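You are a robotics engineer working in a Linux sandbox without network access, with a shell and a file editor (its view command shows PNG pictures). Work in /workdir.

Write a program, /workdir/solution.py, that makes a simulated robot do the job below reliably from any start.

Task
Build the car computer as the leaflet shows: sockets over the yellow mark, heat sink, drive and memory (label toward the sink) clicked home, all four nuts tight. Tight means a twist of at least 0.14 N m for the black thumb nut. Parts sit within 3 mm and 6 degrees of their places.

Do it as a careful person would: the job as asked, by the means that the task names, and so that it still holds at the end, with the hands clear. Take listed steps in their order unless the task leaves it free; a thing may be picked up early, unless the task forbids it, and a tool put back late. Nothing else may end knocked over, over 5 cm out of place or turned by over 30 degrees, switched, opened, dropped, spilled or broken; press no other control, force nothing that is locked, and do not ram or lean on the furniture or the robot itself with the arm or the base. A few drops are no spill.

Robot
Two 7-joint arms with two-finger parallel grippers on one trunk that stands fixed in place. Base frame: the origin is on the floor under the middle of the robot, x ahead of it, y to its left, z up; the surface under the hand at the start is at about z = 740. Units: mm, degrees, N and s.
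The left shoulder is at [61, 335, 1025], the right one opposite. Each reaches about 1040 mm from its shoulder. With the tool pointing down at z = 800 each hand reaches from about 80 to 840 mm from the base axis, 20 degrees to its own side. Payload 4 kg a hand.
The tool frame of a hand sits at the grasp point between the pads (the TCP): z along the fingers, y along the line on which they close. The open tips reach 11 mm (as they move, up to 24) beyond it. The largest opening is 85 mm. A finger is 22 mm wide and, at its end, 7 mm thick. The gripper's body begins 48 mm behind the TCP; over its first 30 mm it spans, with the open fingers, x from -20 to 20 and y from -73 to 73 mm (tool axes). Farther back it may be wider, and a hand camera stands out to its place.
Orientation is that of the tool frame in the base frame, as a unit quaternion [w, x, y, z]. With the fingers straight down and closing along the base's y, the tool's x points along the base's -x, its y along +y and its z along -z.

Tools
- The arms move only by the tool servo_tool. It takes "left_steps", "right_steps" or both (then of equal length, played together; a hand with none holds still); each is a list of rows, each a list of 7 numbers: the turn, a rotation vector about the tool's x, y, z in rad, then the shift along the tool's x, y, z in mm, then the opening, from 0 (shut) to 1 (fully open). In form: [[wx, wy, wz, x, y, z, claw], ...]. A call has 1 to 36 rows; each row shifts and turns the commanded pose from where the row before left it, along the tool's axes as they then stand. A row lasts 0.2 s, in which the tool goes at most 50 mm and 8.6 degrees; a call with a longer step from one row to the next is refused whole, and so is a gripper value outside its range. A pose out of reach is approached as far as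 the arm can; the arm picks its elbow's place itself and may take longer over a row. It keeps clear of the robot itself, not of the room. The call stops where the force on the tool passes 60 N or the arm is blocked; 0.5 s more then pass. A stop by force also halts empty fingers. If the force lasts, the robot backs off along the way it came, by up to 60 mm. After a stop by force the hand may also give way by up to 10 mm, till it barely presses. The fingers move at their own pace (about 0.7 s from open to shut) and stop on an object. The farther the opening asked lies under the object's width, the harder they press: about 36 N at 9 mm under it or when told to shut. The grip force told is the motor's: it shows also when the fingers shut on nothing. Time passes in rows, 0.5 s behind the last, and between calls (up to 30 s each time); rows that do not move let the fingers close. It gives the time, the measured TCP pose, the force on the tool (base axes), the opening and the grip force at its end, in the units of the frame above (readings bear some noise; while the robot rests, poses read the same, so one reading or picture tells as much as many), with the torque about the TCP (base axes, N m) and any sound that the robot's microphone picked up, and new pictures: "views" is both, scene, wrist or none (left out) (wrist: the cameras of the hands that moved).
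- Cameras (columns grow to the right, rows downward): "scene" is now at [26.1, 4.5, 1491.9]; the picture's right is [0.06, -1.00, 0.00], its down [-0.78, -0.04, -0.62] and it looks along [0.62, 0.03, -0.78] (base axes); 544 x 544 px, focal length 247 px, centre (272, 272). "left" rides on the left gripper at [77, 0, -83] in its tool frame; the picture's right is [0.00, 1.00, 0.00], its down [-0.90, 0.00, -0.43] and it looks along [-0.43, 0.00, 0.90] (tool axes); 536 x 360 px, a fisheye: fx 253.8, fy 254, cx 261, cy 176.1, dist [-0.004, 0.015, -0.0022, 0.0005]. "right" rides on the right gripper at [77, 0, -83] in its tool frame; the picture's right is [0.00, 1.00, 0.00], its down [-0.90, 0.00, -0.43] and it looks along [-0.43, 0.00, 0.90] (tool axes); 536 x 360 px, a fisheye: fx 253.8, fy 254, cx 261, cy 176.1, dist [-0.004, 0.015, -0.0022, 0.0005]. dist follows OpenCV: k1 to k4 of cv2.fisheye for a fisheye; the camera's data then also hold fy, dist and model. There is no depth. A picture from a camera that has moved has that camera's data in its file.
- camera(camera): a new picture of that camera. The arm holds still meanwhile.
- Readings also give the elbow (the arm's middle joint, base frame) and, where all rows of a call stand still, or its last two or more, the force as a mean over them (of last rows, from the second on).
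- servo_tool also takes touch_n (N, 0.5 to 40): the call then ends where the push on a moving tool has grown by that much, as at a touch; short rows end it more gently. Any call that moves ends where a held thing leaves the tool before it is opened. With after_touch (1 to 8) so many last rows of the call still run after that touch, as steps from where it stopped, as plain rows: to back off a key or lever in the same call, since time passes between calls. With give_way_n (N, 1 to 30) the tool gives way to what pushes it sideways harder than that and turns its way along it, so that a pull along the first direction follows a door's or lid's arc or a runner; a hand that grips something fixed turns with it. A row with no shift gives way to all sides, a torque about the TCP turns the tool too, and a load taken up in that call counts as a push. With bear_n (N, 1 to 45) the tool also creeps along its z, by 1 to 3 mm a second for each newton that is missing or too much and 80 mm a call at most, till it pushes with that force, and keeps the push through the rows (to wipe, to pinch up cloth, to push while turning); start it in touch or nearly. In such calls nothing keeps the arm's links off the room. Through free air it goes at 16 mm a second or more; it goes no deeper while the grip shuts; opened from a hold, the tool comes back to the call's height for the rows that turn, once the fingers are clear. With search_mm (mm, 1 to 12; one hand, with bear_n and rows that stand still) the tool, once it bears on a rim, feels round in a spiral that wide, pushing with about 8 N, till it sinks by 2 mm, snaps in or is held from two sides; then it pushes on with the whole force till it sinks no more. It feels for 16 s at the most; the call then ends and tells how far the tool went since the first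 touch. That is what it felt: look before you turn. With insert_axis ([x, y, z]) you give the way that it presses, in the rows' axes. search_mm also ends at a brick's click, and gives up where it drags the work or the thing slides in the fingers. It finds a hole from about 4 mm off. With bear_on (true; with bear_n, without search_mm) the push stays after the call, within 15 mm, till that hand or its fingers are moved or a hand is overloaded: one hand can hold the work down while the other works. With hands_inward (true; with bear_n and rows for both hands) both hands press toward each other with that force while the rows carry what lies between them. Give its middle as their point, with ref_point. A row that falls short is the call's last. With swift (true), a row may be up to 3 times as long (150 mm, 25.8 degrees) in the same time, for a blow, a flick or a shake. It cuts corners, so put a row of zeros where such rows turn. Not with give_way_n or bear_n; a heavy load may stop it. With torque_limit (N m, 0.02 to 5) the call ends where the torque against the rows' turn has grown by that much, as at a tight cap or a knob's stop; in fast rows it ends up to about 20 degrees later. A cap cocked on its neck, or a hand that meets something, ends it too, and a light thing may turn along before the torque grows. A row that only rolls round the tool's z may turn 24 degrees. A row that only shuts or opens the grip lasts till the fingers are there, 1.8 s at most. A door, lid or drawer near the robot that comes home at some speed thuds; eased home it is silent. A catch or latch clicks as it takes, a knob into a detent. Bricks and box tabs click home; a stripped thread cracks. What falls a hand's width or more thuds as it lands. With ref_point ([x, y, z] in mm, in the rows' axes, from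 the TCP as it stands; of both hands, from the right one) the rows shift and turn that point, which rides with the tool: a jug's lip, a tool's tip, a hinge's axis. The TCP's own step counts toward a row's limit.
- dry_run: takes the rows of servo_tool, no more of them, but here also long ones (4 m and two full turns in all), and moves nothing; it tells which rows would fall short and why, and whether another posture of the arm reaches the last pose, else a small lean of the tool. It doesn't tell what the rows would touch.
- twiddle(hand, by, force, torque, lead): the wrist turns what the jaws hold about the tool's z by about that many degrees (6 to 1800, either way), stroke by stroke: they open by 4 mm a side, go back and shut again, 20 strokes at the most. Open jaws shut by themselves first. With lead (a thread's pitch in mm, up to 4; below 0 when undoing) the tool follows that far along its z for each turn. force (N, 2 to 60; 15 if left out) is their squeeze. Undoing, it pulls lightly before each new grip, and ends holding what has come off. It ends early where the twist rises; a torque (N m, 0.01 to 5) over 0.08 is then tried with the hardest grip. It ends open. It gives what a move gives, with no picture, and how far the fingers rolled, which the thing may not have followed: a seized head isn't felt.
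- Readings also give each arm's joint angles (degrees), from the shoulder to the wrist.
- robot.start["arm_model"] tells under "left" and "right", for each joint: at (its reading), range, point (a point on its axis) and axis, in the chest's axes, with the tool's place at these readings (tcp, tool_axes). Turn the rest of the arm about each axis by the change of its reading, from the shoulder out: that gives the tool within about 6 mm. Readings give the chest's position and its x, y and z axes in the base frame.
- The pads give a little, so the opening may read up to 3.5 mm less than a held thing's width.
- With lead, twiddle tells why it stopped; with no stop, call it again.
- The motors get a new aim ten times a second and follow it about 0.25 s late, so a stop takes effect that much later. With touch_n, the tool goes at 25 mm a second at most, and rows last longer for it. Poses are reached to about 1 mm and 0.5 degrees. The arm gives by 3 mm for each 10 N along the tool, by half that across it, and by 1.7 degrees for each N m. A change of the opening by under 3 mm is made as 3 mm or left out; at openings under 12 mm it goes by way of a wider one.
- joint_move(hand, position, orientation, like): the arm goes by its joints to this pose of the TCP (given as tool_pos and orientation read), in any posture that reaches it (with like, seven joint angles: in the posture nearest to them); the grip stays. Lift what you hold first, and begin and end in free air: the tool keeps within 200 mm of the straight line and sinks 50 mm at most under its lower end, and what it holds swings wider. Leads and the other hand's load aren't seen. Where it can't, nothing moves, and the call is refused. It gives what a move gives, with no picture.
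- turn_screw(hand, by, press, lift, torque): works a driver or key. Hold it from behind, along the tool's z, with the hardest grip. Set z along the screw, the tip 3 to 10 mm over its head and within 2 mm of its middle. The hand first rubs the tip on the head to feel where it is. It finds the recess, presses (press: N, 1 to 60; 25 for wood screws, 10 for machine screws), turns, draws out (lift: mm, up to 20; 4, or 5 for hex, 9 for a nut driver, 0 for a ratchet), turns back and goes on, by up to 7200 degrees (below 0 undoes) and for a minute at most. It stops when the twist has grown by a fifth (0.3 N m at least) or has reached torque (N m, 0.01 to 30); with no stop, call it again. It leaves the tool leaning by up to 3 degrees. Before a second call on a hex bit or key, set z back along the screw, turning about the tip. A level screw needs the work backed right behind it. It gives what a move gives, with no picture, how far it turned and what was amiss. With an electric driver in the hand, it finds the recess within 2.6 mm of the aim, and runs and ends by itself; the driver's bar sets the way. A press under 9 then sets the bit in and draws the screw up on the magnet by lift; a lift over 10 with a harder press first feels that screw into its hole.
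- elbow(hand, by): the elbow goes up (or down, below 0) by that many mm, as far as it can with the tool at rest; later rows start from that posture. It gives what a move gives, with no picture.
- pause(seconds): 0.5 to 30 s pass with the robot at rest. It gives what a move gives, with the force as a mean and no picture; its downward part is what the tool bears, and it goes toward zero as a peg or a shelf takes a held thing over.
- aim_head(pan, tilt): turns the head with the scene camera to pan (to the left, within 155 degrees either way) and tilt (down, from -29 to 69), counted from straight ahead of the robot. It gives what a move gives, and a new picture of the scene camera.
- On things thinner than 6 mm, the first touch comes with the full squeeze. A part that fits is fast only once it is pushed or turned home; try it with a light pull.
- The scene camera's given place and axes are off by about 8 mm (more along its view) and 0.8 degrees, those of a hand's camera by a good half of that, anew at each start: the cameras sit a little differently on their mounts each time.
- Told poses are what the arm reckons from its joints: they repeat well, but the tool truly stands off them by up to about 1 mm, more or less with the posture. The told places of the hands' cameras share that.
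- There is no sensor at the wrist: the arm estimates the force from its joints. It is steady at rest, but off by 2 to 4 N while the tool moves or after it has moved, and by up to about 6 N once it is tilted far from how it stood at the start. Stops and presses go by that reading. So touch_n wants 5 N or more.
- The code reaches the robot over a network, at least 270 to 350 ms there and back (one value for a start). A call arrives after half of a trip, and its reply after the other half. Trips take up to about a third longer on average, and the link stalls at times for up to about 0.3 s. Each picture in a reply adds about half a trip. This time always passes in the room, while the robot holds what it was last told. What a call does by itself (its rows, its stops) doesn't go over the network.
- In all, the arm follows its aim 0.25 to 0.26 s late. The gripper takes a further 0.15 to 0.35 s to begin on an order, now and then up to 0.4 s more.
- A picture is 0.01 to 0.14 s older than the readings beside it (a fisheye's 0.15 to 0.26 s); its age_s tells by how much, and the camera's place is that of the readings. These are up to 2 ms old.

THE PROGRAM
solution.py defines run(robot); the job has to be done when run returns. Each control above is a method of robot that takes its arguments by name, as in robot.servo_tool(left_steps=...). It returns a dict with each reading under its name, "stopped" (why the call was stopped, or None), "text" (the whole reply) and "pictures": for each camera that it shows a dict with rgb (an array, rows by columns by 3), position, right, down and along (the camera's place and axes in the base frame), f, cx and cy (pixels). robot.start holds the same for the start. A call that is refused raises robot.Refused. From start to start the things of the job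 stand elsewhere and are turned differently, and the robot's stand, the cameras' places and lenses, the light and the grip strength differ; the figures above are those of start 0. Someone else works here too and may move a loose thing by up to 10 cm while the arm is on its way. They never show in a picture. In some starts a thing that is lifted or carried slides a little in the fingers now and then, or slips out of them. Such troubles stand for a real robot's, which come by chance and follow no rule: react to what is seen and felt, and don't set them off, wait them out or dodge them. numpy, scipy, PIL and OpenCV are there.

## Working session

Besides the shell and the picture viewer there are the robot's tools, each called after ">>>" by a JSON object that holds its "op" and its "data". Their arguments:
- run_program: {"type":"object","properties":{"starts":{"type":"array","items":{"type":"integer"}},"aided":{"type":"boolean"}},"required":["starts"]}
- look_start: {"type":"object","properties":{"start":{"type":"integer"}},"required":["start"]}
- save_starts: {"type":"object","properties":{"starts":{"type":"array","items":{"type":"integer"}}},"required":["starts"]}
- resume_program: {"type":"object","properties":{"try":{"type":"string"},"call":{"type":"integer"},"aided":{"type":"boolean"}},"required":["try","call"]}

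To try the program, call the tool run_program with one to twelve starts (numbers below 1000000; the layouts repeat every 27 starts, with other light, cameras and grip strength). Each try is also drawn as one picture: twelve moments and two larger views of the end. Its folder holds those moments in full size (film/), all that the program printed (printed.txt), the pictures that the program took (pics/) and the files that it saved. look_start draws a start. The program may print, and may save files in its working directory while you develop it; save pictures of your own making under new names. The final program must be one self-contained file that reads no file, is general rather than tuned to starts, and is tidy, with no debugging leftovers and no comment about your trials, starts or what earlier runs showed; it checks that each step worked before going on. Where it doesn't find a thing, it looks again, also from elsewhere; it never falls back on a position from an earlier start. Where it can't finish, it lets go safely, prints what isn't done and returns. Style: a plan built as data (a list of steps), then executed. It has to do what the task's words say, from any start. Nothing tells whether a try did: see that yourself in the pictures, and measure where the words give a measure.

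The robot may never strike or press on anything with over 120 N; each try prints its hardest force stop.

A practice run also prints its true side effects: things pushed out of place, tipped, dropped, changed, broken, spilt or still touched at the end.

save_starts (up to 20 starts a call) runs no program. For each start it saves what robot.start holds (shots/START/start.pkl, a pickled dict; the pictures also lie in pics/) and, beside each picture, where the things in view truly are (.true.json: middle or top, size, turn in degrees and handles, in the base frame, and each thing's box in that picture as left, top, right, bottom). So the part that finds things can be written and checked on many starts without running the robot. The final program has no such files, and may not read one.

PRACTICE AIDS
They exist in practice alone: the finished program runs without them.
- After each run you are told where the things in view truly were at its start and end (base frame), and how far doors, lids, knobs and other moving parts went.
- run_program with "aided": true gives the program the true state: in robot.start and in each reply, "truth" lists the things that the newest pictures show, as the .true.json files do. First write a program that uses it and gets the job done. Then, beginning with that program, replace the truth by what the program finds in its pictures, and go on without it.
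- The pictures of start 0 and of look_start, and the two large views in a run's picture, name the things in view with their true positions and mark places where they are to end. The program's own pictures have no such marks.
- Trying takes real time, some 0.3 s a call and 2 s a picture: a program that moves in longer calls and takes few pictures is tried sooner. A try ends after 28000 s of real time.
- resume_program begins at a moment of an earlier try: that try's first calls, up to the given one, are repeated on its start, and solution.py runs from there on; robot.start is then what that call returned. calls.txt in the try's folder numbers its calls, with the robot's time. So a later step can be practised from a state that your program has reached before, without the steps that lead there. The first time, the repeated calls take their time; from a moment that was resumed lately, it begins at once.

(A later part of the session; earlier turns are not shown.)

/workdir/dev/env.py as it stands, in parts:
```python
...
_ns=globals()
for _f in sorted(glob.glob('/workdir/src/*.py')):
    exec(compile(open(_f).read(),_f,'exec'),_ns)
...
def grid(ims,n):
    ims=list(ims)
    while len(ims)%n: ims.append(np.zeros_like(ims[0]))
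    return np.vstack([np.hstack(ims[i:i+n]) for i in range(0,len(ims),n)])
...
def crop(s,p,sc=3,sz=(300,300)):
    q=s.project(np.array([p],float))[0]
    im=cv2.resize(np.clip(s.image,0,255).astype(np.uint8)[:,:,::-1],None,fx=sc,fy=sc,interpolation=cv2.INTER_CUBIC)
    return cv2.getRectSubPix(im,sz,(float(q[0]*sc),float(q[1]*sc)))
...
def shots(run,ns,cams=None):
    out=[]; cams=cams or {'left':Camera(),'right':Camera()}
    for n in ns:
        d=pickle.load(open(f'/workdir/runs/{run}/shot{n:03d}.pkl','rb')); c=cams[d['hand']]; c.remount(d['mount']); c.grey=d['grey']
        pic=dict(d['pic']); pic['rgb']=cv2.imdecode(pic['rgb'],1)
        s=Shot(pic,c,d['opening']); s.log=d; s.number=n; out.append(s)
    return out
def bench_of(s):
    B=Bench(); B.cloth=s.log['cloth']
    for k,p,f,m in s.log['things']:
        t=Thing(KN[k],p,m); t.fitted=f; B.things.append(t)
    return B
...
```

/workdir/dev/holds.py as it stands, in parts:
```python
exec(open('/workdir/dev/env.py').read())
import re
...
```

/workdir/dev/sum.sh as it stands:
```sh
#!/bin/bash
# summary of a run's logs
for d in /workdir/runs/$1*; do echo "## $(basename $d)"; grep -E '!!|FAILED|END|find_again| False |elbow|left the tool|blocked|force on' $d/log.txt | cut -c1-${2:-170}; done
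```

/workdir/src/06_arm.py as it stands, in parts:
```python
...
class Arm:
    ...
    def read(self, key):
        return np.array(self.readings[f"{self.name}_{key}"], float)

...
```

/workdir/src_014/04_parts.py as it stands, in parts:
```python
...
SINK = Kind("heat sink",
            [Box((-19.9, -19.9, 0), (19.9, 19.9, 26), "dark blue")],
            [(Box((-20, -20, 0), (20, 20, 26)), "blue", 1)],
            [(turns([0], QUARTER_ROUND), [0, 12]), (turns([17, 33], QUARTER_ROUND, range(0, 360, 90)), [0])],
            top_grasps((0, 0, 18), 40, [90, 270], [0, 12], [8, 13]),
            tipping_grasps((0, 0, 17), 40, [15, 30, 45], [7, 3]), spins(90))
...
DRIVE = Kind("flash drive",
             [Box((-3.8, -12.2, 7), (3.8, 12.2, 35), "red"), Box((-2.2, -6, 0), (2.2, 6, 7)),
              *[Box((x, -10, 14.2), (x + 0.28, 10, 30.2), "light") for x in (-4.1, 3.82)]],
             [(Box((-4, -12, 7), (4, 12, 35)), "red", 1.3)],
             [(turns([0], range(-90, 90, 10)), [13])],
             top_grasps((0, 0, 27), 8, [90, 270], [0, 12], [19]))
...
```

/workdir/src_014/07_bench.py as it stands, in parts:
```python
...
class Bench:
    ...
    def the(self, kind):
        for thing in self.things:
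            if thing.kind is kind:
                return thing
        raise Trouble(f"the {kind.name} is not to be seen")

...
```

View /workdir/start0/pics/000_scene.png

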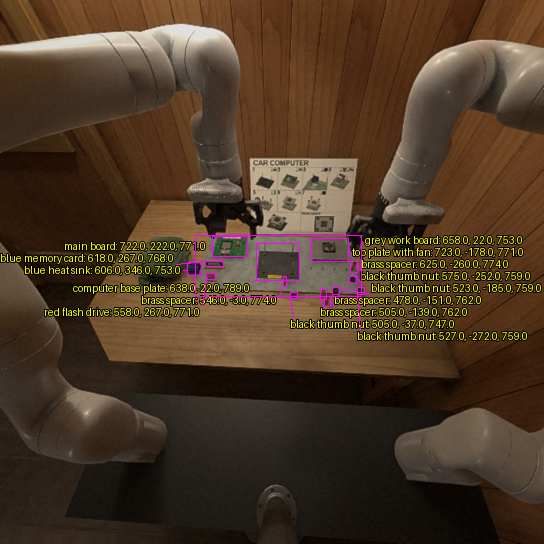

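```bash
cd /workdir; ls runs/014_start4 | head -30; ls runs/014_start4/film; grep -v '^\[[0-9|]*\]   [lr] ' runs/014_start4/log.txt | cut -c1-200 | head -150
```

```text
calls.txt
film
film.png
log.txt
pics
printed.txt
shot000.pkl
shot001.pkl
shot002.pkl
shot003.pkl
shot004.pkl
shot005.pkl
shot006.pkl
shot007.pkl
shot008.pkl
shot009.pkl
shot010.pkl
shot011.pkl
shot012.pkl
shot013.pkl
shot014.pkl
shot015.pkl
shot016.pkl
shot017.pkl
shot018.pkl
shot019.pkl
shot020.pkl
shot021.pkl
shot022.pkl
shot023.pkl
00_0s.png
01_34s.png
02_93s.png
03_157s.png
04_251s.png
05_346s.png
06_537s.png
07_832s.png
08_1082s.png
09_1322s.png
10_1636s.png
11_1950s.png
[0|0] === begin finding the parts
[38|54] stock #0-11 cpu 7 cloth 0
[38|54]        work board(671.1,-82.8,748.5 y-1.3 t0.3) m1.03 vs[3,1,-4 y-91.0 T0]
[38|54]        base plate(650.9,-82.0,754.7 y-1.4 t0.9) m1.18 vs[3,1,-3 y-91.0 T0]
[59|94] calibrate #12,13,14,15,16,17,18 share 0.81 cpu 0 [-1.23  2.27 -1.44 -0.14  0.39 -0.  ] (648.9,-83.5,756.4 y-1.2 t0.0)
[81|130] calibrate #19,20,21,22,23,24,25 share 0.83 cpu 0 [ 1.65  0.89  5.57  0.12 -0.06  0.24] (648.4,-83.6,757.3 y-1.6 t0.1)
[81|130] stock #0-11 cpu 20 cloth 0
[81|130]        base plate(648.4,-83.6,757.3 y-1.6 t0.1) m1.18 vs[0,-1,-1 y-91.0 T0]
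[81|130]        work board(668.6,-83.6,750.3 y-1.2 t0.3) m1.14 vs[1,0,-3 y-91.0 T0]
[81|130]        main board(738.2,113.9,762.6 y-1.4 t0.5) m1.28 vs[-0,-1,-1 y-91.0 T0]
[81|130]        heat sink(633.0,33.7,751.9 y3.9 t0.2) m1.19 vs[-0,-0,-0 y4.0 T0]
[81|130]        top plate(729.5,-285.3,764.8 y-1.1 t0.5) m1.14 vs[2,-0,-1 y-91.0 T0]
[81|130]        flash drive(574.3,162.9,752.8 y-1.2 t0.1) m0.96 vs[0,-1,-1 y-91.0 T0]
[81|130]        memory card(633.8,162.8,751.6 y-1.7 t0.3) m0.99 vs[-0,1,-1 y-91.0 T0]
[81|130]        spacer(462.0,-220.7,739.4 y7.1 t0.7) m1.08 vs[1,-0,-0 y120.0 T0]
[81|130]        spacer(529.0,-176.8,751.5 y-8.9 t0.3) m1.06 vs[1,0,-0 y57.0 T0]
[81|130]        spacer(576.9,-286.5,751.5 y-12.1 t0.6) m0.95 vs[2,-1,0 y-108.0 T0]
[81|130]        spacer(499.8,-281.4,739.8 y-3.5 t0.4) m0.94 vs[2,-0,0 y175.0 T0]
[81|130]        thumb nut(469.3,-331.1,739.4 y2.0 t0.2) m1.22 vs[1,-0,-0 y107.0 T0]
[81|130]        thumb nut(477.4,-73.3,739.4 y-1.0 t0.2) m1.19 vs[0,-0,-0 y-128.0 T0]
[81|130]        thumb nut(540.1,-385.0,742.9 y10.6 t39.2) m1.17 vs[2,0,-0 y104.0 T38]
[81|130]        thumb nut(535.7,-134.4,750.9 y1.2 t0.0) m1.14 vs[1,-0,-1 y60.0 T0]
[81|130] === finding the parts done cpu 29
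[81|130] === begin base plate
[81|130]  PICK right base plate cost 1 (648.4,-83.6,757.3 y-1.6 t0.1) -> (451.2,41.0,746.5 y-1.2 t0.3) lean 0,0 grasp [-44.   54.   40.3]
[84|160]  measure #26 base plate True share 0.74 moved [ 0.8  0.1 -0.6] 0.4deg -> (649.2,-83.5,756.7 y-1.3 t0.4)  vs[1,-0,-1 y-91.0 T0]
[96|189]  recover
[104|200]  refresh #27,28 cpu 5.1 base plate(449.7,40.6,744.3 y-2.0 t0.0) m1.48 vs[1,-0,-2 y-92.0 T0] | loose {'he': 1, 'sp': 4, 'th': 4}
[104|200] === base plate done cpu 6
[104|200] === begin main board
[111|218]  refresh #29,30 cpu 2.8 main board(738.2,114.2,762.6 y-1.6 t0.2) m1.08 vs[-0,-1,-1 y-91.0 T0] | loose {'he': 1, 'sp': 4, 'th': 4}
[111|218]  route final=True cpu 0.0
[111|218]  PICK left main board cost 11 (738.2,114.2,762.6 y-1.6 t0.2) -> (449.7,40.6,755.9 y-2.0 t0.0) lean 0,0 grasp [ 0. 16. 23.]
[113|224]  measure #31 main board True share 0.64 moved [-0.1 -0.2  0.1] 0.1deg -> (738.1,114.1,762.7 y-1.6 t0.3)  vs[-0,-1,-1 y-91.0 T0]
[119|236]  hold #32 share 0.82 change [-0.3  0.2 -0.3] [ 0.   0.7 -0.2] total [-0.3  0.2 -1.7] [ 0.   0.7 -0.2]  vs[0,-0,-0 y-92.0 T0]
[119|236]  measure #32 base plate True share 0.84 moved [-0.3 -0.8  0.4] 0.2deg -> (449.4,39.8,744.7 y-2.2 t0.1)  vs[0,-1,-1 y-92.0 T0]
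[121|238]  hold #33 share 0.83 change [ 0.  -0.1  0.6] [0.2 0.8 0. ] total [-0.2  0.1 -1.1] [ 0.2  1.5 -0.2]  vs[-0,-1,1 y-92.0 T0]
[121|238]  measure #33 base plate True share 0.92 moved [-0.3  0.1  0.1] 0.1deg -> (449.1,39.8,744.7 y-2.3 t0.1)  vs[0,-1,-1 y-92.0 T0]
[123|241]  home [449.2  55.8 780.4]
[133|260]  measure #34,35 base plate True share 0.87 moved [ 0.1  0.1 -0.2] 0.2deg -> (449.2,39.9,744.6 y-2.4 t0.0)  vs[0,-1,-1 y-92.0 T0]
[133|260]  measure #34,35 main board True share 0.75 moved [0.4 0.  0.2] 0.2deg -> (449.7,40.0,756.4 y-2.3 t0.1)  vs[0,-1,-1 y-92.0 T0]
[133|260] === main board done cpu 3
[133|260] === begin heat sink
[139|270]  refresh #36,37 cpu 1.2 heat sink(633.1,33.6,751.6 y4.5 t0.3) m1.31 vs[0,-0,-0 y4.0 T0] | loose {'he': 1, 'sp': 4, 'th': 4}
[139|270]  route final=True cpu 0.0
[139|270]  PICK left heat sink cost 2 (633.1,33.6,751.6 y94.5 t0.3) -> (450.3,56.0,759.3 y87.7 t0.1) lean 0,0 grasp [ 0.   0.  30.6]
[141|273]  measure #38 heat sink True share 0.98 moved [0.  0.1 0.3] 0.1deg -> (633.2,33.7,751.9 y94.3 t0.3)  vs[0,-0,-0 y4.0 T0]
[147|285]  hold #39 share 0.61 change [ 0.1 -0.3  0.2] [ 0.1 -0.   0.2] total [ 0.1 -0.1  0.3] [ 0.1 -0.   0.2]  vs[1,-1,0 y-2.0 T0]
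[147|285]  measure #39 main board True share 0.83 moved [-0.3 -0.  -0.1] 0.1deg -> (449.3,39.9,756.3 y-2.2 t0.1)  vs[0,-1,-1 y-92.0 T0]
[149|289]  hold #40 share 0.57 change [ 0.   0.2 -0.1] [ 0.   0.  -0.2] total [0.1 0.1 0.2] [0.1 0.  0. ]  vs[1,-0,-0 y-2.0 T0]
[149|289]  measure #40 main board True share 0.86 moved [0.3 0.1 0.4] 0.1deg -> (449.6,40.0,756.6 y-2.3 t0.1)  vs[0,-1,-1 y-92.0 T0]
[150|291]  home [450.3  56.  790. ]
[160|308]  measure #41,42 main board True share 0.76 moved [ 0.2 -0.6  0.3] 0.4deg -> (449.8,39.5,757.0 y-2.4 t0.4)  vs[0,-0,-1 y-92.0 T0]
[160|308]  measure #41,42 heat sink True share 0.55 moved [ 1.  -1.6  1.5] 0.7deg -> (451.4,53.9,761.4 y88.1 t0.8)  vs[1,-2,1 y-2.0 T0]
[160|308] === heat sink done cpu 2
[160|308] === begin drive
[166|317]  refresh #43,44 cpu 2.6 flash drive(574.7,162.8,752.8 y-1.4 t0.6) m1.10 vs[1,-1,-1 y-91.0 T0] | loose {'he': 0, 'sp': 4, 'th': 4}
[166|317]  route final=True cpu 0.0
[166|317]  PICK left flash drive cost 5 (574.7,162.8,752.8 y-1.4 t0.6) -> (448.4,6.5,759.1 y-2.4 t0.4) lean 1,0 grasp [ 0.   0.  43.4]
[168|325]  measure #45 flash drive True share 0.69 moved [-0.1  0.   0. ] 0.4deg -> (574.6,162.8,752.9 y-1.1 t0.5)  vs[0,-1,-1 y-91.0 T0]
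[174|335]  hold #46 share 0.94 change [ 0.  -1.1  1.5] [0.3 0.2 0.2] total [ 0.  -1.1  1.4] [0.3 0.2 0.2]  vs[-0,-2,1 y-92.0 T0]
[174|335]  measure #46 main board True share 0.73 moved [0.3 0.1 0.1] 0.0deg -> (450.1,39.6,757.1 y-2.4 t0.4)  vs[1,-0,-1 y-92.0 T0]
[176|338]  hold #47 share 0.91 change [-0.1 -0.   0.1] [ 0.   0.2 -0.1] total [-0.1 -1.1  1.5] [0.3 0.3 0.1]  vs[0,-2,1 y-93.0 T1]
[176|338]  measure #47 main board True share 0.71 moved [ 0.1 -0.3 -0. ] 0.4deg -> (450.2,39.4,757.0 y-2.7 t0.3)  vs[1,-1,-1 y-92.0 T0]
[177|340]  home [448.4   7.9 801.1]
[188|358]  measure #48,49 main board True share 0.80 moved [-0.3  1.5 -0.6] 0.4deg -> (449.9,40.9,756.5 y-2.3 t0.3)  vs[1,-1,-1 y-92.0 T0]
[188|358]  measure #48,49 flash drive True share 0.95 moved [ 0.4 -0.4 -0.1] 1.0deg -> (448.9,7.5,758.4 y-3.0 t0.9)  vs[1,-1,-1 y-93.0 T0]
[188|358] === drive done cpu 3
[188|358] === begin memory
[194|367]  refresh #50,51 cpu 4.1 memory card(634.5,162.0,752.4 y-1.2 t0.6) m1.17 vs[0,-0,-1 y-91.0 T0] | loose {'he': 0, 'sp': 4, 'th': 4}
[194|367]  route final=True cpu 0.0
[194|367]  PICK left memory card cost 41 (634.5,162.0,752.4 y-1.2 t0.6) -> (489.9,39.3,757.6 y-2.3 t0.3) lean 13,12 grasp [-0.  -4.5 44.1]
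[196|377]  measure #52 memory card True share 0.44 moved [0.6 0.  0. ] 0.0deg -> (635.0,162.0,752.4 y-1.2 t0.6)  vs[1,-0,-1 y-91.0 T0]
[202|387]  hold #53 share 0.44 change [0. 0. 0.] [0. 0. 0.] total [0.  0.3 0. ] [-0.  0. -0.]  vs[-0,-1,-1 y-92.0 T1]
[202|387]  measure #53 main board True share 0.91 moved [-0.1  0.1  0.4] 0.1deg -> (449.8,40.9,756.8 y-2.4 t0.2)  vs[1,-1,-1 y-92.0 T0]
[204|390]  hold #54 share 0.91 change [0. 0. 0.] [0. 0. 0.] total [0.  0.3 0. ] [-0.  0. -0.]  vs[0,-0,-1 y-92.0 T1]
[204|390]  measure #54 main board True share 0.89 moved [-0.  -0.2  0.2] 0.1deg -> (449.8,40.7,757.0 y-2.4 t0.1)  vs[0,-1,-1 y-92.0 T0]
[205|392]  home [489.5  34.4 802.1]
[216|410]  measure #55,56 main board True share 0.76 moved [-0.2 -0.2 -0.4] 0.2deg -> (449.6,40.6,756.6 y-2.3 t0.3)  vs[0,-0,-1 y-92.0 T0]
[216|410]  measure #55,56 memory card True share 0.52 moved [ 0.4 -0.2 -1.7] 1.3deg -> (490.0,38.7,756.0 y-2.3 t1.4)  vs[0,-0,-4 y-92.0 T0]
[216|410] === memory done cpu 5
[216|410] === begin spacer 1
[223|422]  refresh #57,58 cpu 1.3 spacer(461.5,-220.2,738.9 y2.0 t0.1) m1.33 vs[1,-0,-1 y120.0 T0] spacer(498.8,-281.0,738.9 y6.9 t0.1) m1.31 vs[1,0,-1 y175.0 T0] spacer(528.0,-177.2,751.3 y0.3 t0.2) 
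[223|422]  route final=True cpu 0.0
[223|422]  PICK right spacer cost 1 (461.5,-220.2,738.9 y107.0 t0.1) -> (495.4,92.6,756.4 y147.6 t0.1) lean 0,0 grasp [ 0.   0.  51.4]
[225|426]  measure #59 spacer True share 0.82 moved [0.3 0.1 0. ] 0.1deg -> (461.8,-220.0,738.9 y107.0 t0.2)  vs[1,-0,-1 y120.0 T0]
[231|438]  hold #60 share 1.00 change [-0.2  0.4  0.4] [-0.2  0.1  0. ] total [-0.2  0.6  0.5] [-0.2  0.1  0. ]  vs[1,-0,-1 y168.0 T0]
[231|438]  measure #60 base plate True share 0.87 moved [ 0.9 -0.2 -0.4] 0.5deg -> (450.1,40.3,744.4 y-2.0 t0.3)  vs[1,-1,-2 y-92.0 T0]
[233|440]  hold #61 share 0.93 change [-0.1 -0.   0.1] [-0.   0.2  0. ] total [-0.3  0.6  0.6] [-0.2  0.3  0. ]  vs[2,0,0 y169.0 T0]
[233|440]  measure #61 base plate True share 0.88 moved [-0.1 -0.2  0. ] 0.0deg -> (450.0,40.1,744.5 y-2.0 t0.3)  vs[1,-1,-2 y-92.0 T0]
[234|442]  home [496.2  93.5 806.7]
[245|462]  measure #62,63 base plate True share 0.80 moved [-0.2  0.5 -0.4] 0.4deg -> (449.8,40.5,744.0 y-1.9 t0.1)  vs[1,-1,-2 y-92.0 T0]
[245|462]  measure #62,63 spacer True share 0.90 moved [-0.6 -0.3  0.9] 0.4deg -> (495.0,92.7,756.7 y148.1 t0.3)  vs[0,-0,-1 y169.0 T0]
[245|462] === spacer 1 done cpu 2
[245|462] === begin spacer 2
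[251|472]  refresh #64,65 cpu 1.1 spacer(498.6,-281.1,738.4 y3.0 t0.1) m1.32 vs[1,-0,-1 y175.0 T0] | loose {'he': 0, 'sp': 3, 'th': 4}
[251|472]  route final=True cpu 0.0
[251|472]  PICK right spacer cost 1 (498.6,-281.1,738.4 y93.0 t0.1) -> (492.0,-14.9,755.6 y163.1 t0.1) lean 0,0 grasp [ 0.   0.  51.4]
[253|477]  measure #66 spacer True share 0.92 moved [-0.1 -0.2  0. ] 0.1deg -> (498.5,-281.3,738.4 y93.0 t0.0)  vs[0,-0,-1 y175.0 T0]
[259|488]  hold #67 share 0.93 change [-0.1  0.2  0.4] [-0.2  0.  -0. ] total [-0.1  0.1 -0. ] [-0.2  0.  -0. ]  vs[1,-0,-2 y-115.0 T0]
[259|488]  measure #67 base plate True share 0.86 moved [-0.2 -0.2 -0.1] 0.3deg -> (449.7,40.3,743.9 y-2.2 t0.1)  vs[1,-1,-2 y-92.0 T0]
[261|490]  hold #68 share 0.93 change [ 0.1  0.1 -0. ] [ 0.1 -0.1  0. ] total [-0.   0.1 -0. ] [-0.1 -0.1 -0. ]  vs[-0,-0,-2 y-115.0 T0]
[261|490]  measure #68 base plate True share 0.89 moved [-0.2  0.1  0. ] 0.1deg -> (449.5,40.4,743.9 y-2.1 t0.1)  vs[0,-1,-2 y-92.0 T0]
[262|492]  home [491.4 -15.1 806.9]
[272|510]  measure #69,70 base plate True share 0.79 moved [0.4 0.4 0. ] 0.2deg -> (449.9,40.8,744.0 y-1.9 t0.1)  vs[1,-0,-2 y-92.0 T0]
[272|510]  measure #69,70 spacer True share 0.89 moved [0.5 0.4 0.9] 0.1deg -> (492.6,-14.3,756.4 y163.1 t0.0)  vs[2,-0,-1 y-116.0 T0]
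[272|510] === spacer 2 done cpu 2
[272|510] === begin spacer 3
[278|520]  refresh #71,72 cpu 0.5 spacer(528.4,-177.8,750.6 y-10.7 t0.5) m1.20 vs[1,-1,-1 y57.0 T0] | loose {'he': 0, 'sp': 2, 'th': 4}
[278|520]  route final=True cpu 0.0
[278|520]  PICK right spacer cost 0 (528.4,-177.8,750.6 y109.3 t0.5) -> (407.7,96.2,755.5 y148.1 t0.1) lean 1,0 grasp [ 0.   0.  51.4]
[280|524]  measure #73 spacer True share 0.85 moved [-0.1  0.2  0.1] 0.5deg -> (528.3,-177.6,750.7 y109.1 t0.3)  vs[0,-1,-1 y57.0 T0]
[286|535]  hold #74 share 0.95 change [-0.2 -0.7 -0.1] [-0.4  0.2  0. ] total [-0.2  0.5 -0.4] [-0.4  0.2  0. ]  vs[1,0,-1 y95.0 T1]
[286|535]  measure #74 base plate True share 0.77 moved [ 0.4 -0.1 -0.1] 0.1deg -> (450.3,40.6,743.9 y-1.9 t0.2)  vs[1,-0,-2 y-92.0 T0]
[288|537]  hold #75 share 0.98 change [0.1 0.  0. ] [ 0.  -0.1 -0. ] total [-0.1  0.5 -0.4] [-0.4  0.   0. ]  vs[1,0,-1 y96.0 T0]
[288|537]  measure #75 base plate True share 0.92 moved [-0.1 -0.2  0.1] 0.1deg -> (450.2,40.4,743.9 y-1.8 t0.2)  vs[1,-1,-2 y-92.0 T0]
[289|539]  home [408.1  96.6 807.2]
[299|557]  measure #76,77 base plate True share 0.85 moved [-0.5  0.1  0. ] 0.3deg -> (449.7,40.5,744.0 y-2.0 t0.2)  vs[1,-1,-2 y-92.0 T0]
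[299|557]  measure #76,77 spacer True share 0.83 moved [ 0.1 -0.3  0.5] 0.3deg -> (407.8,95.7,756.2 y148.0 t0.4)  vs[-0,-0,-1 y95.0 T0]
[299|557] === spacer 3 done cpu 1
[299|557] === begin spacer 4
[305|568]  refresh #78,79 cpu 1.0 spacer(575.4,-285.7,750.6 y8.5 t0.4) m1.11 vs[1,-1,-1 y-108.0 T0] | loose {'he': 0, 'sp': 1, 'th': 4}
[305|568]  route final=True cpu 0.0
[305|568]  PICK right spacer cost 0 (575.4,-285.7,750.6 y98.5 t0.4) -> (403.9,-12.0,755.5 y133.0 t0.2) lean 0,0 grasp [ 0.   0.  51.4]
[307|572]  measure #80 spacer True share 0.99 moved [-0.1 -0.1 -0. ] 0.2deg -> (575.4,-285.7,750.6 y98.6 t0.3)  vs[0,-1,-1 y-108.0 T0]
[313|583]  hold #81 share 0.95 change [-0.   0.   0.5] [-0.5 -0.1  0. ] total [-0.   0.5  0.2] [-0.5 -0.1  0. ]  vs[1,0,-2 y-70.0 T1]
[313|583]  measure #81 base plate True share 0.84 moved [ 0.3  0.2 -0.1] 0.1deg -> (450.0,40.7,743.9 y-2.0 t0.1)  vs[1,-0,-2 y-92.0 T0]
[315|585]  hold #82 share 0.95 change [-0.   0.1  0. ] [ 0.1  0.  -0. ] total [-0.   0.6  0.3] [-0.4 -0.1  0. ]  vs[1,-0,-1 y-70.0 T0]
[315|585]  measure #82 base plate True share 0.84 moved [-0.1  0.1  0. ] 0.1deg -> (449.9,40.9,743.9 y-2.1 t0.1)  vs[1,-0,-2 y-92.0 T0]
[316|587]  home [404.7 -10.8 806.8]
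[326|605]  measure #83,84 base plate True share 0.84 moved [-0.2 -0.4  0.1] 0.2deg -> (449.7,40.5,744.0 y-2.0 t0.1)  vs[1,-1,-2 y-92.0 T0]
[326|605]  measure #83,84 spacer True share 0.91 moved [-0.  -0.7  0. ] 0.4deg -> (403.9,-12.6,755.6 y133.0 t0.3)  vs[1,-0,-2 y-71.0 T0]
[326|605] === spacer 4 done cpu 1
[326|605] === begin top plate
[332|615]  refresh #85,86 cpu 2.1 top plate(729.0,-285.4,764.0 y-1.2 t0.0) m1.27 vs[1,-0,-2 y-91.0 T0] | loose {'he': 0, 'sp': 0, 'th': 4}
[332|615]  route final=True cpu 0.0
[332|615]  PICK right top plate cost 2 (729.0,-285.4,764.0 y178.8 t0.0) -> (449.8,40.4,803.6 y178.0 t0.1) lean 0,0 grasp [ 0.   0.  23.2]
[334|621]  measure #87 top plate True share 0.76 moved [-0.3  0.3  0.2] 0.5deg -> (728.7,-285.1,764.2 y178.9 t0.5)  vs[1,-0,-2 y-91.0 T0]
[341|634]  hold #88 share 0.76 change [ 0.7 -0.  -0.1] [-0.4 -0.3  0. ] total [-0.  -0.   0.1] [-0.4 -0.3  0. ]  vs[1,-0,-1 y-92.0 T1]
[341|634]  measure #88 base plate True share 1.00 moved [0.4 0.  0. ] 0.0deg -> (450.1,40.5,744.0 y-2.0 t0.1)  vs[1,-1,-2 y-92.0 T0]
[343|636]  hold #89 share 0.75 change [-0.  -0.  -0.1] [0.1 0.5 0. ] total [-0. -0. -0.] [-0.3  0.2  0.1]  vs[1,0,-2 y-92.0 T1]
[343|636]  measure #89 base plate True share 1.00 moved [-0.7 -0.   0. ] 0.1deg -> (449.4,40.5,744.0 y-1.9 t0.1)  vs[0,-1,-2 y-92.0 T0]
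[344|638]  home [449.6  40.5 826.8]
[354|652]  measure #90,91 base plate True share 0.73 moved [ 0.5  0.3 -1.1] 0.4deg -> (450.0,40.8,743.0 y-2.0 t0.5)  vs[1,-0,-3 y-92.0 T0]
[354|652]  measure #90,91 top plate True share 0.78 moved [0.1 0.  2.1] 0.5deg -> (450.3,40.4,804.7 y177.9 t0.3)  vs[1,-1,-2 y-92.0 T0]
[354|652] === top plate done cpu 3
[354|652] === begin nut 1
[361|667]  refresh #92,93 cpu 2.4 thumb nut(477.4,-73.6,739.6 y-11.7 t0.1) m1.27 vs[0,-1,0 y-128.0 T0] thumb nut(535.1,-135.3,751.6 y1.9 t0.1) m1.07 vs[0,-1,0 y60.0 T0] | loose {'he': 0, 'sp': 0, 'th'
[361|667]  route final=True cpu 0.7
[361|667]  PICK left thumb nut cost 7 (477.4,-73.6,739.6 y18.3 t0.1) -> (496.3,92.7,805.1 y57.9 t0.3) lean 0,0 grasp [ 0.   0.  31.2]
```

```bash
cd /workdir; bash dev/sum.sh 014 150 | head -120
```

```text
## 014_start1
[169|316]   l servo 13 [636.7  90.  891.5] r-66 l0 e1288 F [-0.6  0.8  0.5] w0.0 stopped in row 8 (left hand): the held thing left the tool; the comma
[169|316] !! drive: the flash drive slipped out of the fingers
[221|395] !! drive: no loose flash drive is to be seen
[259|454] !! drive: no loose flash drive is to be seen
[297|511] !! drive: no loose flash drive is to be seen
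[335|567] !! drive: no loose flash drive is to be seen
[335|567] === drive FAILED cpu 56
[336|578] !! Not done: drive, memory, spacer 1, spacer 2, spacer 3, spacer 4, top plate, nut 1, nut 2, nut 3, nut 4
[336|578] END cpu 93 MB 244
## 014_start15
[486|1403]  measure #118 top plate False share 0.09 moved [-1.7 -0.1  0. ] 1.5deg -> (586.5,22.2,816.8 y-0.2 t0.8)  vs[7,6,-1 y-90.0 T0]
[492|1411]  measure #119,120 top plate False share 0.25 moved [-1.5 -6.2 -0.1] 2.9deg -> (586.7,16.1,816.6 y4.1 t0.6)  vs[7,6,-1 y-90.0 T0]
[501|1429]  measure #119,120,121,122,123 top plate False share 0.35 moved [-2.1 -6.8 -0.6] 0.7deg -> (586.1,15.5,816.2 y0.6 t0.5)  vs[7,6,-1 y-90.0 T0
[501|1429]  find_again #119,120,121,122,123 True base plate(579.4,14.3,755.5 y0.6 t1.0) m1.16 vs[-0,-0,-2 y-90.0 T0]
[510|1455] !! nut 4: the thumb nut would not go in
[532|1492]  measure #129 top plate False share 0.06 moved [-0.  -0.5 -0. ] 0.5deg -> (580.6,14.3,816.8 y0.7 t0.4)  vs[11,10,-1 y-90.0 T0]
[538|1501]  measure #130,131 top plate False share 0.22 moved [ 1.6 -0.8  0.7] 0.2deg -> (582.2,14.0,817.5 y0.0 t0.4)  vs[11,10,-1 y-90.0 T0]
[547|1519]  measure #130,131,132,133,134 top plate False share 0.15 moved [ 1.6 -1.4  0.7] 0.3deg -> (582.2,13.4,817.5 y-0.1 t0.4)  vs[11,10,-1 y-90.0
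[547|1519]  find_again #130,131,132,133,134 True base plate(568.1,3.7,755.7 y0.1 t0.9) m1.16 vs[-1,-1,-2 y-90.0 T0]
[558|1539] !! nut 4: the nut came off its stud
[613|1618] !! nut 4: no loose thumb nut is to be seen
[651|1669] !! nut 4: no loose thumb nut is to be seen
[689|1718] !! nut 4: no loose thumb nut is to be seen
[689|1718] === nut 4 FAILED cpu 25
[690|1726] !! Not done: nut 4
[690|1726] END cpu 88 MB 244
## 014_start20
[487|1434]   r servo 16 [ 453.6 -311.   874.2] r63 l23 e1407 F [-1.   0.8 -0.2] w34.4 stopped in row 7 (right hand): the arm was blocked (upper arm on
[487|1434] !! nut 4: the right arm was stopped in row 7 (right hand): the arm was blocked (upper arm on something outside); the commanded pose is now 
[494|1449]   r servo 16 [ 452.3 -309.2  872.8] r64 l24 e1407 F [-0.1  0.8 -0.2] w34.0 stopped in row 7 (right hand): the arm was blocked (upper arm on
[494|1449] !! nut 4: the right arm was stopped in row 7 (right hand): the arm was blocked (upper arm on something outside); the commanded pose is now 
[501|1464]   r servo 16 [ 452.  -311.4  872.3] r64 l24 e1407 F [-1.2  1.2 -0.2] w34.0 stopped in row 7 (right hand): the arm was blocked (upper arm on
[501|1464] !! nut 4: the right arm was stopped in row 7 (right hand): the arm was blocked (upper arm on something outside); the commanded pose is now 
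[508|1478]   r servo 16 [ 452.5 -310.6  872.3] r64 l25 e1407 F [-1.   0.4 -0.1] w33.6 stopped in row 7 (right hand): the arm was blocked (upper arm on
[508|1478] !! nut 4: the right arm was stopped in row 7 (right hand): the arm was blocked (upper arm on something outside); the commanded pose is now 
[515|1493]   r servo 16 [ 452.9 -311.1  873.5] r65 l25 e1407 F [-3.   0.6  0. ] w34.0 stopped in row 8 (right hand): the arm was blocked (upper arm on
[515|1493] !! nut 4: the right arm was stopped in row 8 (right hand): the arm was blocked (upper arm on something outside); the commanded pose is now 
[515|1493] === nut 4 FAILED cpu 8
[516|1496] !! Not done: nut 4
[516|1496] END cpu 77 MB 245
## 014_start23
[390|738] !! nut 1: the nut came off its stud
[427|810] !! nut 1: the nut came off its stud
[764|1807]   r servo 30 [601.  -84.7 886.8] r56 l57 e1214 F [-0.2 11.1 11.1] w21.1 stopped in row 26 (right hand): the arm was blocked (upper arm on s
[764|1807] !! nut 3: the right arm was stopped in row 26 (right hand): the arm was blocked (upper arm on something outside); the commanded pose is now
[784|1851]   r servo 30 [600.8 -97.  875.8] r54 l56 e1219 F [-0.9 -5.3 -4.9] w21.1 stopped in row 26 (right hand): the arm was blocked (upper arm on s
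[784|1851] !! nut 3: the right arm was stopped in row 26 (right hand): the arm was blocked (upper arm on something outside); the commanded pose is now
[805|1896]   r servo 30 [601.1 -85.5 884.5] r56 l57 e1212 F [-1.9  8.3  8. ] w21.1 stopped in row 26 (right hand): the arm was blocked (upper arm on s
[805|1896] !! nut 3: the right arm was stopped in row 26 (right hand): the arm was blocked (upper arm on something outside); the commanded pose is now
[827|1942]   r servo 30 [602.1 -94.7 877.8] r54 l56 e1217 F [ 0.4 -0.2 -1.7] w21.1 stopped in row 26 (right hand): the arm was blocked (upper arm on s
[827|1942] !! nut 3: the right arm was stopped in row 26 (right hand): the arm was blocked (upper arm on something outside); the commanded pose is now
[848|1987]   r servo 30 [602.8 -94.6 880.8] r56 l56 e1219 F [0.1 0.6 2.8] w21.1 stopped in row 26 (right hand): the arm was blocked; the commanded pos
[848|1987] !! nut 3: the right arm was stopped in row 26 (right hand): the arm was blocked; the commanded pose is now the measured one
[856|2003] === nut 3 FAILED cpu 52
[857|2006] !! Not done: nut 3, nut 4
[857|2006] END cpu 133 MB 242
## 014_start3
[130|255]   l servo 18 [509.9 311.4 885.9] r33 l18 e1384 F [-1.6  1.9 -0.7] w19.9 stopped in row 7 (left hand): the held thing left the tool; the comm
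[130|255] !! heat sink: the left arm was stopped in row 7 (left hand): the held thing left the tool; the commanded pose is now the measured one
[205|396]  measure #58 memory card False share 0.23 moved [-0.8 -0.   0. ] 0.3deg -> (566.7,266.4,752.2 y0.1 t0.6)  vs[-0,-1,-1 y-90.0 T0]
[205|396] !! memory: the memory card is no longer where it was seen
[215|417]  measure #61 memory card False share 0.26 moved [-0.8  0.   0. ] 0.2deg -> (566.8,266.5,752.0 y0.1 t0.6)  vs[-0,-1,-1 y-90.0 T0]
[215|417] !! memory: the memory card is no longer where it was seen
[429|795]  measure #112 spacer False share 0.06 moved [-3.3  1.3 -0.1] 0.2deg -> (420.8,57.3,743.8 y-120.1 t90.2)  vs[44,-84,-2 y-124.0 T90]
[429|795] !! spacer 4: the spacer is no longer where it was seen
[545|1017] !! nut 1: the nut came off its stud
[643|1559] !! nut 3: the nut came off its stud
[719|1719] !! nut 3: the nut came off its stud
[798|1875] !! nut 3: the nut came off its stud
[849|1982]   r servo 9 [504.4 149.1 876.4] r4 l0 e1254 F [ 2.8  1.7 -1. ] w0.0 stopped in row 5 (right hand): the held thing left the tool; the comman
[849|1982] !! nut 3: the thumb nut slipped out of the fingers
[934|2178] !! nut 3: the nut came off its stud
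[936|2182] === nut 3 FAILED cpu 47
[937|2185] !! Not done: nut 3, nut 4
[937|2185] END cpu 132 MB 243
## 014_start4
[481|1433]   r servo 36 [ 535.5 -410.6  874.2] r-45 l32 e1344 F [-0.9 -2.2 -1.5] w33.6 stopped in row 31 (right hand): the arm was blocked (forearm on
[481|1433] !! nut 4: the right arm was stopped in row 31 (right hand): the arm was blocked (forearm on something outside); the commanded pose is now t
[497|1469]   r servo 36 [ 539.5 -394.2  884.5] r-52 l36 e1341 F [-1.2 -2.5 -1.1] w34.3 stopped in row 33 (right hand): the arm was blocked (forearm on
[497|1469] !! nut 4: the right arm was stopped in row 33 (right hand): the arm was blocked (forearm on something outside); the commanded pose is now t
[520|1534] !! nut 4: the nut came off its stud
[522|1537]   r servo 6 [405.2 -10.5 863.9] r-25 l0 e1376 F [ 0.6 -1.8 -1. ] w4.5 stopped in row 4 (right hand): the held thing left the tool; the comm
[652|1950] !! The computer is built.
[652|1950] END cpu 86 MB 243
## 014_start5
[226|449] !! drive: the flash drive did not click
[282|543] !! drive: no loose flash drive is to be seen
[320|603] !! drive: no loose flash drive is to be seen
[358|666] !! drive: no loose flash drive is to be seen
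[396|723] !! drive: no loose flash drive is to be seen
[396|723] === drive FAILED cpu 63
[397|738] !! Not done: drive, memory, spacer 1, spacer 2, spacer 3, spacer 4, top plate, nut 1, nut 2, nut 3, nut 4
[397|738] END cpu 118 MB 244
## 014_start7
[171|323] !! drive: the flash drive would not go in
[216|403] !! drive: the flash drive did not click
[270|483] !! drive: no loose flash drive is to be seen
[308|542] !! drive: no loose flash drive is to be seen
[346|602] !! drive: no loose flash drive is to be seen
[346|602] === drive FAILED cpu 48
[347|617] !! Not done: drive, memory, spacer 1, spacer 2, spacer 3, spacer 4, top plate, nut 1, nut 2, nut 3, nut 4
[347|617] END cpu 82 MB 244
## 014_start8
[363|645] !! nut 1: the nut came off its stud
[386|682] !! nut 1: the right arm fell short
[415|734] !! nut 1: the nut came off its stud
[439|775] !! nut 1: the nut came off its stud
[502|1080]   r servo 15 [ 597.7 -316.9  872.3] r49 l16 e1352 F [-0.3  0.4 -2.1] w33.9 stopped in row 6 (right hand): the arm was blocked (upper arm on
[502|1080] !! nut 2: the right arm was stopped in row 6 (right hand): the arm was blocked (upper arm on something outside); the commanded pose is now 
[509|1093]   r servo 15 [ 596.4 -317.6  871.5] r49 l17 e1354 F [-1.   0.3 -1.4] w33.9 stopped in row 6 (right hand): the arm was blocked (upper arm on
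[509|1093] !! nut 2: the right arm was stopped in row 6 (right hand): the arm was blocked (upper arm on something outside); the commanded pose is now 
[516|1106]   r servo 15 [ 596.4 -316.   871.8] r50 l18 e1356 F [-1.6  0.3 -1.6] w33.6 stopped in row 6 (right hand): the arm was blocked (upper arm on
[516|1106] !! nut 2: the right arm was stopped in row 6 (right hand): the arm was blocked (upper arm on something outside); the commanded pose is now 
[523|1119]   r servo 15 [ 595.2 -318.1  872. ] r51 l19 e1358 F [-0.2  0.1  0.3] w34.6 stopped in row 6 (right hand): the arm was blocked (upper arm on
[523|1119] !! nut 2: the right arm was stopped in row 6 (right hand): the arm was blocked (upper arm on something outside); the commanded pose is now 
[530|1132]   r servo 15 [ 595.8 -317.1  872.2] r52 l21 e1363 F [-1.3  0.  -0.5] w34.6 stopped in row 6 (right hand): the arm was blocked (upper arm on
[530|1132] !! nut 2: the right arm was stopped in row 6 (right hand): the arm was blocked (upper arm on something outside); the commanded pose is now 
[530|1132] === nut 2 FAILED cpu 6
[531|1135] !! Not done: nut 2, nut 3, nut 4
```

```bash
cd /workdir; for s in 1 3; do echo "#### $s"; grep -n -B6 -A6 'left the tool' runs/014_start$s/log.txt | cut -c1-220; cat runs/014_start$s/printed.txt | tail -15 | cut -c1-250; done
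```

```text
#### 1
97-[163|307]   l servo 19 [625.8 182.5 824.1] r-75 l0 e1294 F [ 0.2 -0.6  0.4] w19.6 
98-[164|307]  measure #45 flash drive True share 0.69 moved [-0.2  0.1  0.1] 0.6deg -> (625.4,182.0,752.7 y0.6 t0.2)  vs[-1,-1,-1 y-90.0 T0]
99-[165|309]   l servo 1 [625.1 182.2 814.8] r-74 l0 e1291 F [-0.7 -0.6  0. ] w19.6 
100-[166|311]   l servo 5 touch_n=11 [625.5 182.3 795.8] r-74 l0 e1283 F [-0.8 -0.5  1.3] w19.6 
101-[167|312]   l servo 1 [625.5 182.3 795.9] r-74 l0 e1283 F [-0.7 -0.4  1.3] w8.0 
102-[168|314]   l servo 4 [625.5 182.6 810.1] r-74 l0 e1289 F [-0.8  0.9 -1.1] w8.0 
103:[169|316]   l servo 13 [636.7  90.  891.5] r-66 l0 e1288 F [-0.6  0.8  0.5] w0.0 stopped in row 8 (left hand): the held thing left the tool; the commanded pose is now the measured one heard: thud
104-[169|316]      TEXT [ 16.4  51.5 -14.8  56.1  12.1  73.7  60.3] ["left joints allow a turn about the tool's z of: [130.0, -260.0]", 'heard: thud']
105-[169|316] !! drive: the flash drive slipped out of the fingers
106-[169|316]  recover
107-[175|324]  refresh #46,47 cpu 4.2 | loose {'he': 0, 'sp': 4, 'th': 4}
108-[184|346]  refresh #46,47,48,49,50 cpu 3.3 | loose {'he': 0, 'sp': 4, 'th': 4}
109-[221|395] stock #51-62 cpu 14 cloth 0
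drive: the flash drive slipped out of the fingers
drive: no loose flash drive is to be seen
drive: no loose flash drive is to be seen
drive: no loose flash drive is to be seen
drive: no loose flash drive is to be seen
Not done: drive, memory, spacer 1, spacer 2, spacer 3, spacer 4, top plate, nut 1, nut 2, nut 3, nut 4
#### 3
56-[124|245]   l servo 13 [501.6 349.9 805.3] r32 l19 e1346 F [ 0.6  0.8 -1.1] w52.1 
57-[125|245]  measure #38 heat sink True share 0.88 moved [-0.1 -0.1  0.1] 0.4deg -> (501.0,329.4,748.5 y-42.3 t19.5)  vs[-1,-0,-0 y-135.0 T20]
58-[126|246]   l servo 1 [501.9 347.  796.4] r31 l20 e1342 F [1.9 0.6 0.4] w52.1 
59-[127|249]   l servo 7 touch_n=11 [501.1 339.5 777.1] r32 l20 e1332 F [1.1 0.9 0.1] w52.1 
60-[128|251]   l servo 1 [501.4 339.6 777.5] r32 l20 e1332 F [1.2 0.9 0.2] w39.9 
61-[129|253]   l servo 4 [501.7 339.5 791.4] r32 l20 e1340 F [ 0.6  1.1 -3.3] w39.9 
62:[130|255]   l servo 18 [509.9 311.4 885.9] r33 l18 e1384 F [-1.6  1.9 -0.7] w19.9 stopped in row 7 (left hand): the held thing left the tool; the commanded pose is now the measured one heard: thud
63-[130|255]      TEXT [ -8.1  31.3   2.6  99.  -23.   55.7 -17.3] ["left joints allow a turn about the tool's z of: [270.0, -190.0]", 'heard: thud']
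64:[130|255] !! heat sink: the left arm was stopped in row 7 (left hand): the held thing left the tool; the commanded pose is now the measured one
65-[130|255]  recover
66-[131|257]   l servo 6 [501.3 339.8 798.6] r32 l19 e1344 F [-0.7  1.8  4. ] w0.0 
67-[132|259]   l servo 1 [501.8 340.7 798.4] r32 l19 e1344 F [0.  2.  3.9] w10.1 
68-[133|261]   l servo 6 [502.5 353.9 836.5] r31 l19 e1361 F [-0.3 -1.  -1.5] w10.1 
69-[139|271]  refresh #39,40 cpu 1.0 heat sink(525.5,334.9,746.2 y40.3 t15.8) m1.34 vs[-1,-1,-1 y-139.0 T17] | loose {'he': 1, 'sp': 4, 'th': 4}
70-[148|290]  refresh #39,40,41,42,43 cpu 1.3 heat sink(525.5,334.8,746.8 y40.4 t15.8) m1.24 vs[-0,-1,-1 y-139.0 T17] | loose {'he': 1, 'sp': 4, 'th': 4}
--
638-[843|1973]   r servo 9 [498.4 160.3 802.8] r5 l0 e1220 F [3.  0.1 0.3] w33.6 
639-[844|1973]  measure #208 thumb nut True share 0.53 moved [ 0.2 -0.1 -0.1] 0.0deg -> (497.9,160.3,751.5 y143.1 t0.1)  vs[1,-1,-0 y-180.0 T0]
640-[845|1975]   r servo 1 [498.1 159.9 793.7] r5 l0 e1218 F [ 2.5  1.1 -0.1] w33.6 
641-[846|1977]   r servo 4 touch_n=11 [498.4 160.4 778.8] r5 l0 e1211 F [2.4 0.6 0.7] w33.6 
642-[847|1978]   r servo 1 [498.4 160.5 779.3] r5 l0 e1211 F [2.5 0.8 0.9] w21.7 
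643-[848|1980]   r servo 4 [497.7 160.  794. ] r5 l0 e1219 F [ 1.7  0.1 -1.7] w21.7 
644:[849|1982]   r servo 9 [504.4 149.1 876.4] r4 l0 e1254 F [ 2.8  1.7 -1. ] w0.0 stopped in row 5 (right hand): the held thing left the tool; the commanded pose is now the measured one
645-[849|1982]      TEXT [ 39.9  57.4 -20.8  47.7  17.9  77.1  -4. ] ["right joints allow a turn about the tool's z of: [190.0, -190.0]"]
646-[849|1982] !! nut 3: the thumb nut slipped out of the fingers
647-[849|1982]  recover
648-[856|1995]  refresh #209,210 cpu 1.5 thumb nut(519.1,190.2,766.4 y1.2 t179.8) m1.19 vs[0,-1,-0 y100.0 T180] | loose {'he': 0, 'sp': 0, 'th': 1}
649-[865|2016]  refresh #209,210,211,212,213 cpu 1.4 thumb nut(518.9,190.4,766.4 y2.1 t179.9) m1.16 vs[-0,-1,-0 y100.0 T180] | loose {'he': 0, 'sp': 0, 'th': 1}
650-[871|2029]  refresh #214,215 cpu 1.0 | loose {'he': 0, 'sp': 0, 'th': 0}
heat sink: the left arm was stopped in row 7 (left hand): the held thing left the tool; the commanded pose is now the measured one
memory: the memory card is no longer where it was seen
memory: the memory card is no longer where it was seen
spacer 4: the spacer is no longer where it was seen
nut 1: the nut came off its stud
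nut 3: the nut came off its stud
nut 3: the nut came off its stud
nut 3: the nut came off its stud
nut 3: the thumb nut slipped out of the fingers
nut 3: the nut came off its stud
Not done: nut 3, nut 4
```

```bash
cd /workdir; cat > /tmp/a.py <<'E'
exec(open('/workdir/dev/env.py').read().replace("/workdir/src/","/workdir/src_014/"))
S=shots('014_start4',[36,37,38,41,42,55,56,43])
ims=[]
for s in S:
    B=bench_of(s); t=B.the(SINK) if s.number!=43 else B.the(DRIVE)
    ims.append(crop(s,t.middle,3,(330,330)))
cv2.imwrite('/workdir/v/a.png',grid(ims,4))
E
python3 /tmp/a.py; grep -h -A1 search_mm runs/014_*/log.txt | grep TEXT | sed 's/.*\] \[/[/' | cut -c1-330 | sed 's/.*joints allow[^]]*\]"//' | sort | uniq -c | sort -rn | head -20
```

```text
      1 , 'the right tool went since the first touch: [1.6, -1.2, -4.2]']
      1 , 'the right tool went since the first touch: [0.9, 0.9, -4.5]']
      1 , 'the right tool went since the first touch: [-2.7, 0.4, -3.9]']
      1 , 'the right tool went since the first touch: [-2.5, -1.4, -5.4]']
      1 , 'the left tool went since the first touch: [3.9, 2.9, -5.7]']
      1 , 'the left tool went since the first touch: [1.6, -2.9, -4.8]']
      1 , 'the left tool went since the first touch: [1.4, -0.6, 0.0]']
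      1 , 'the left tool went since the first touch: [-3.4, 1.0, -4.4]']
      1 , 'the left tool went since the first touch: [-1.0, -3.5, -4.6]']
```

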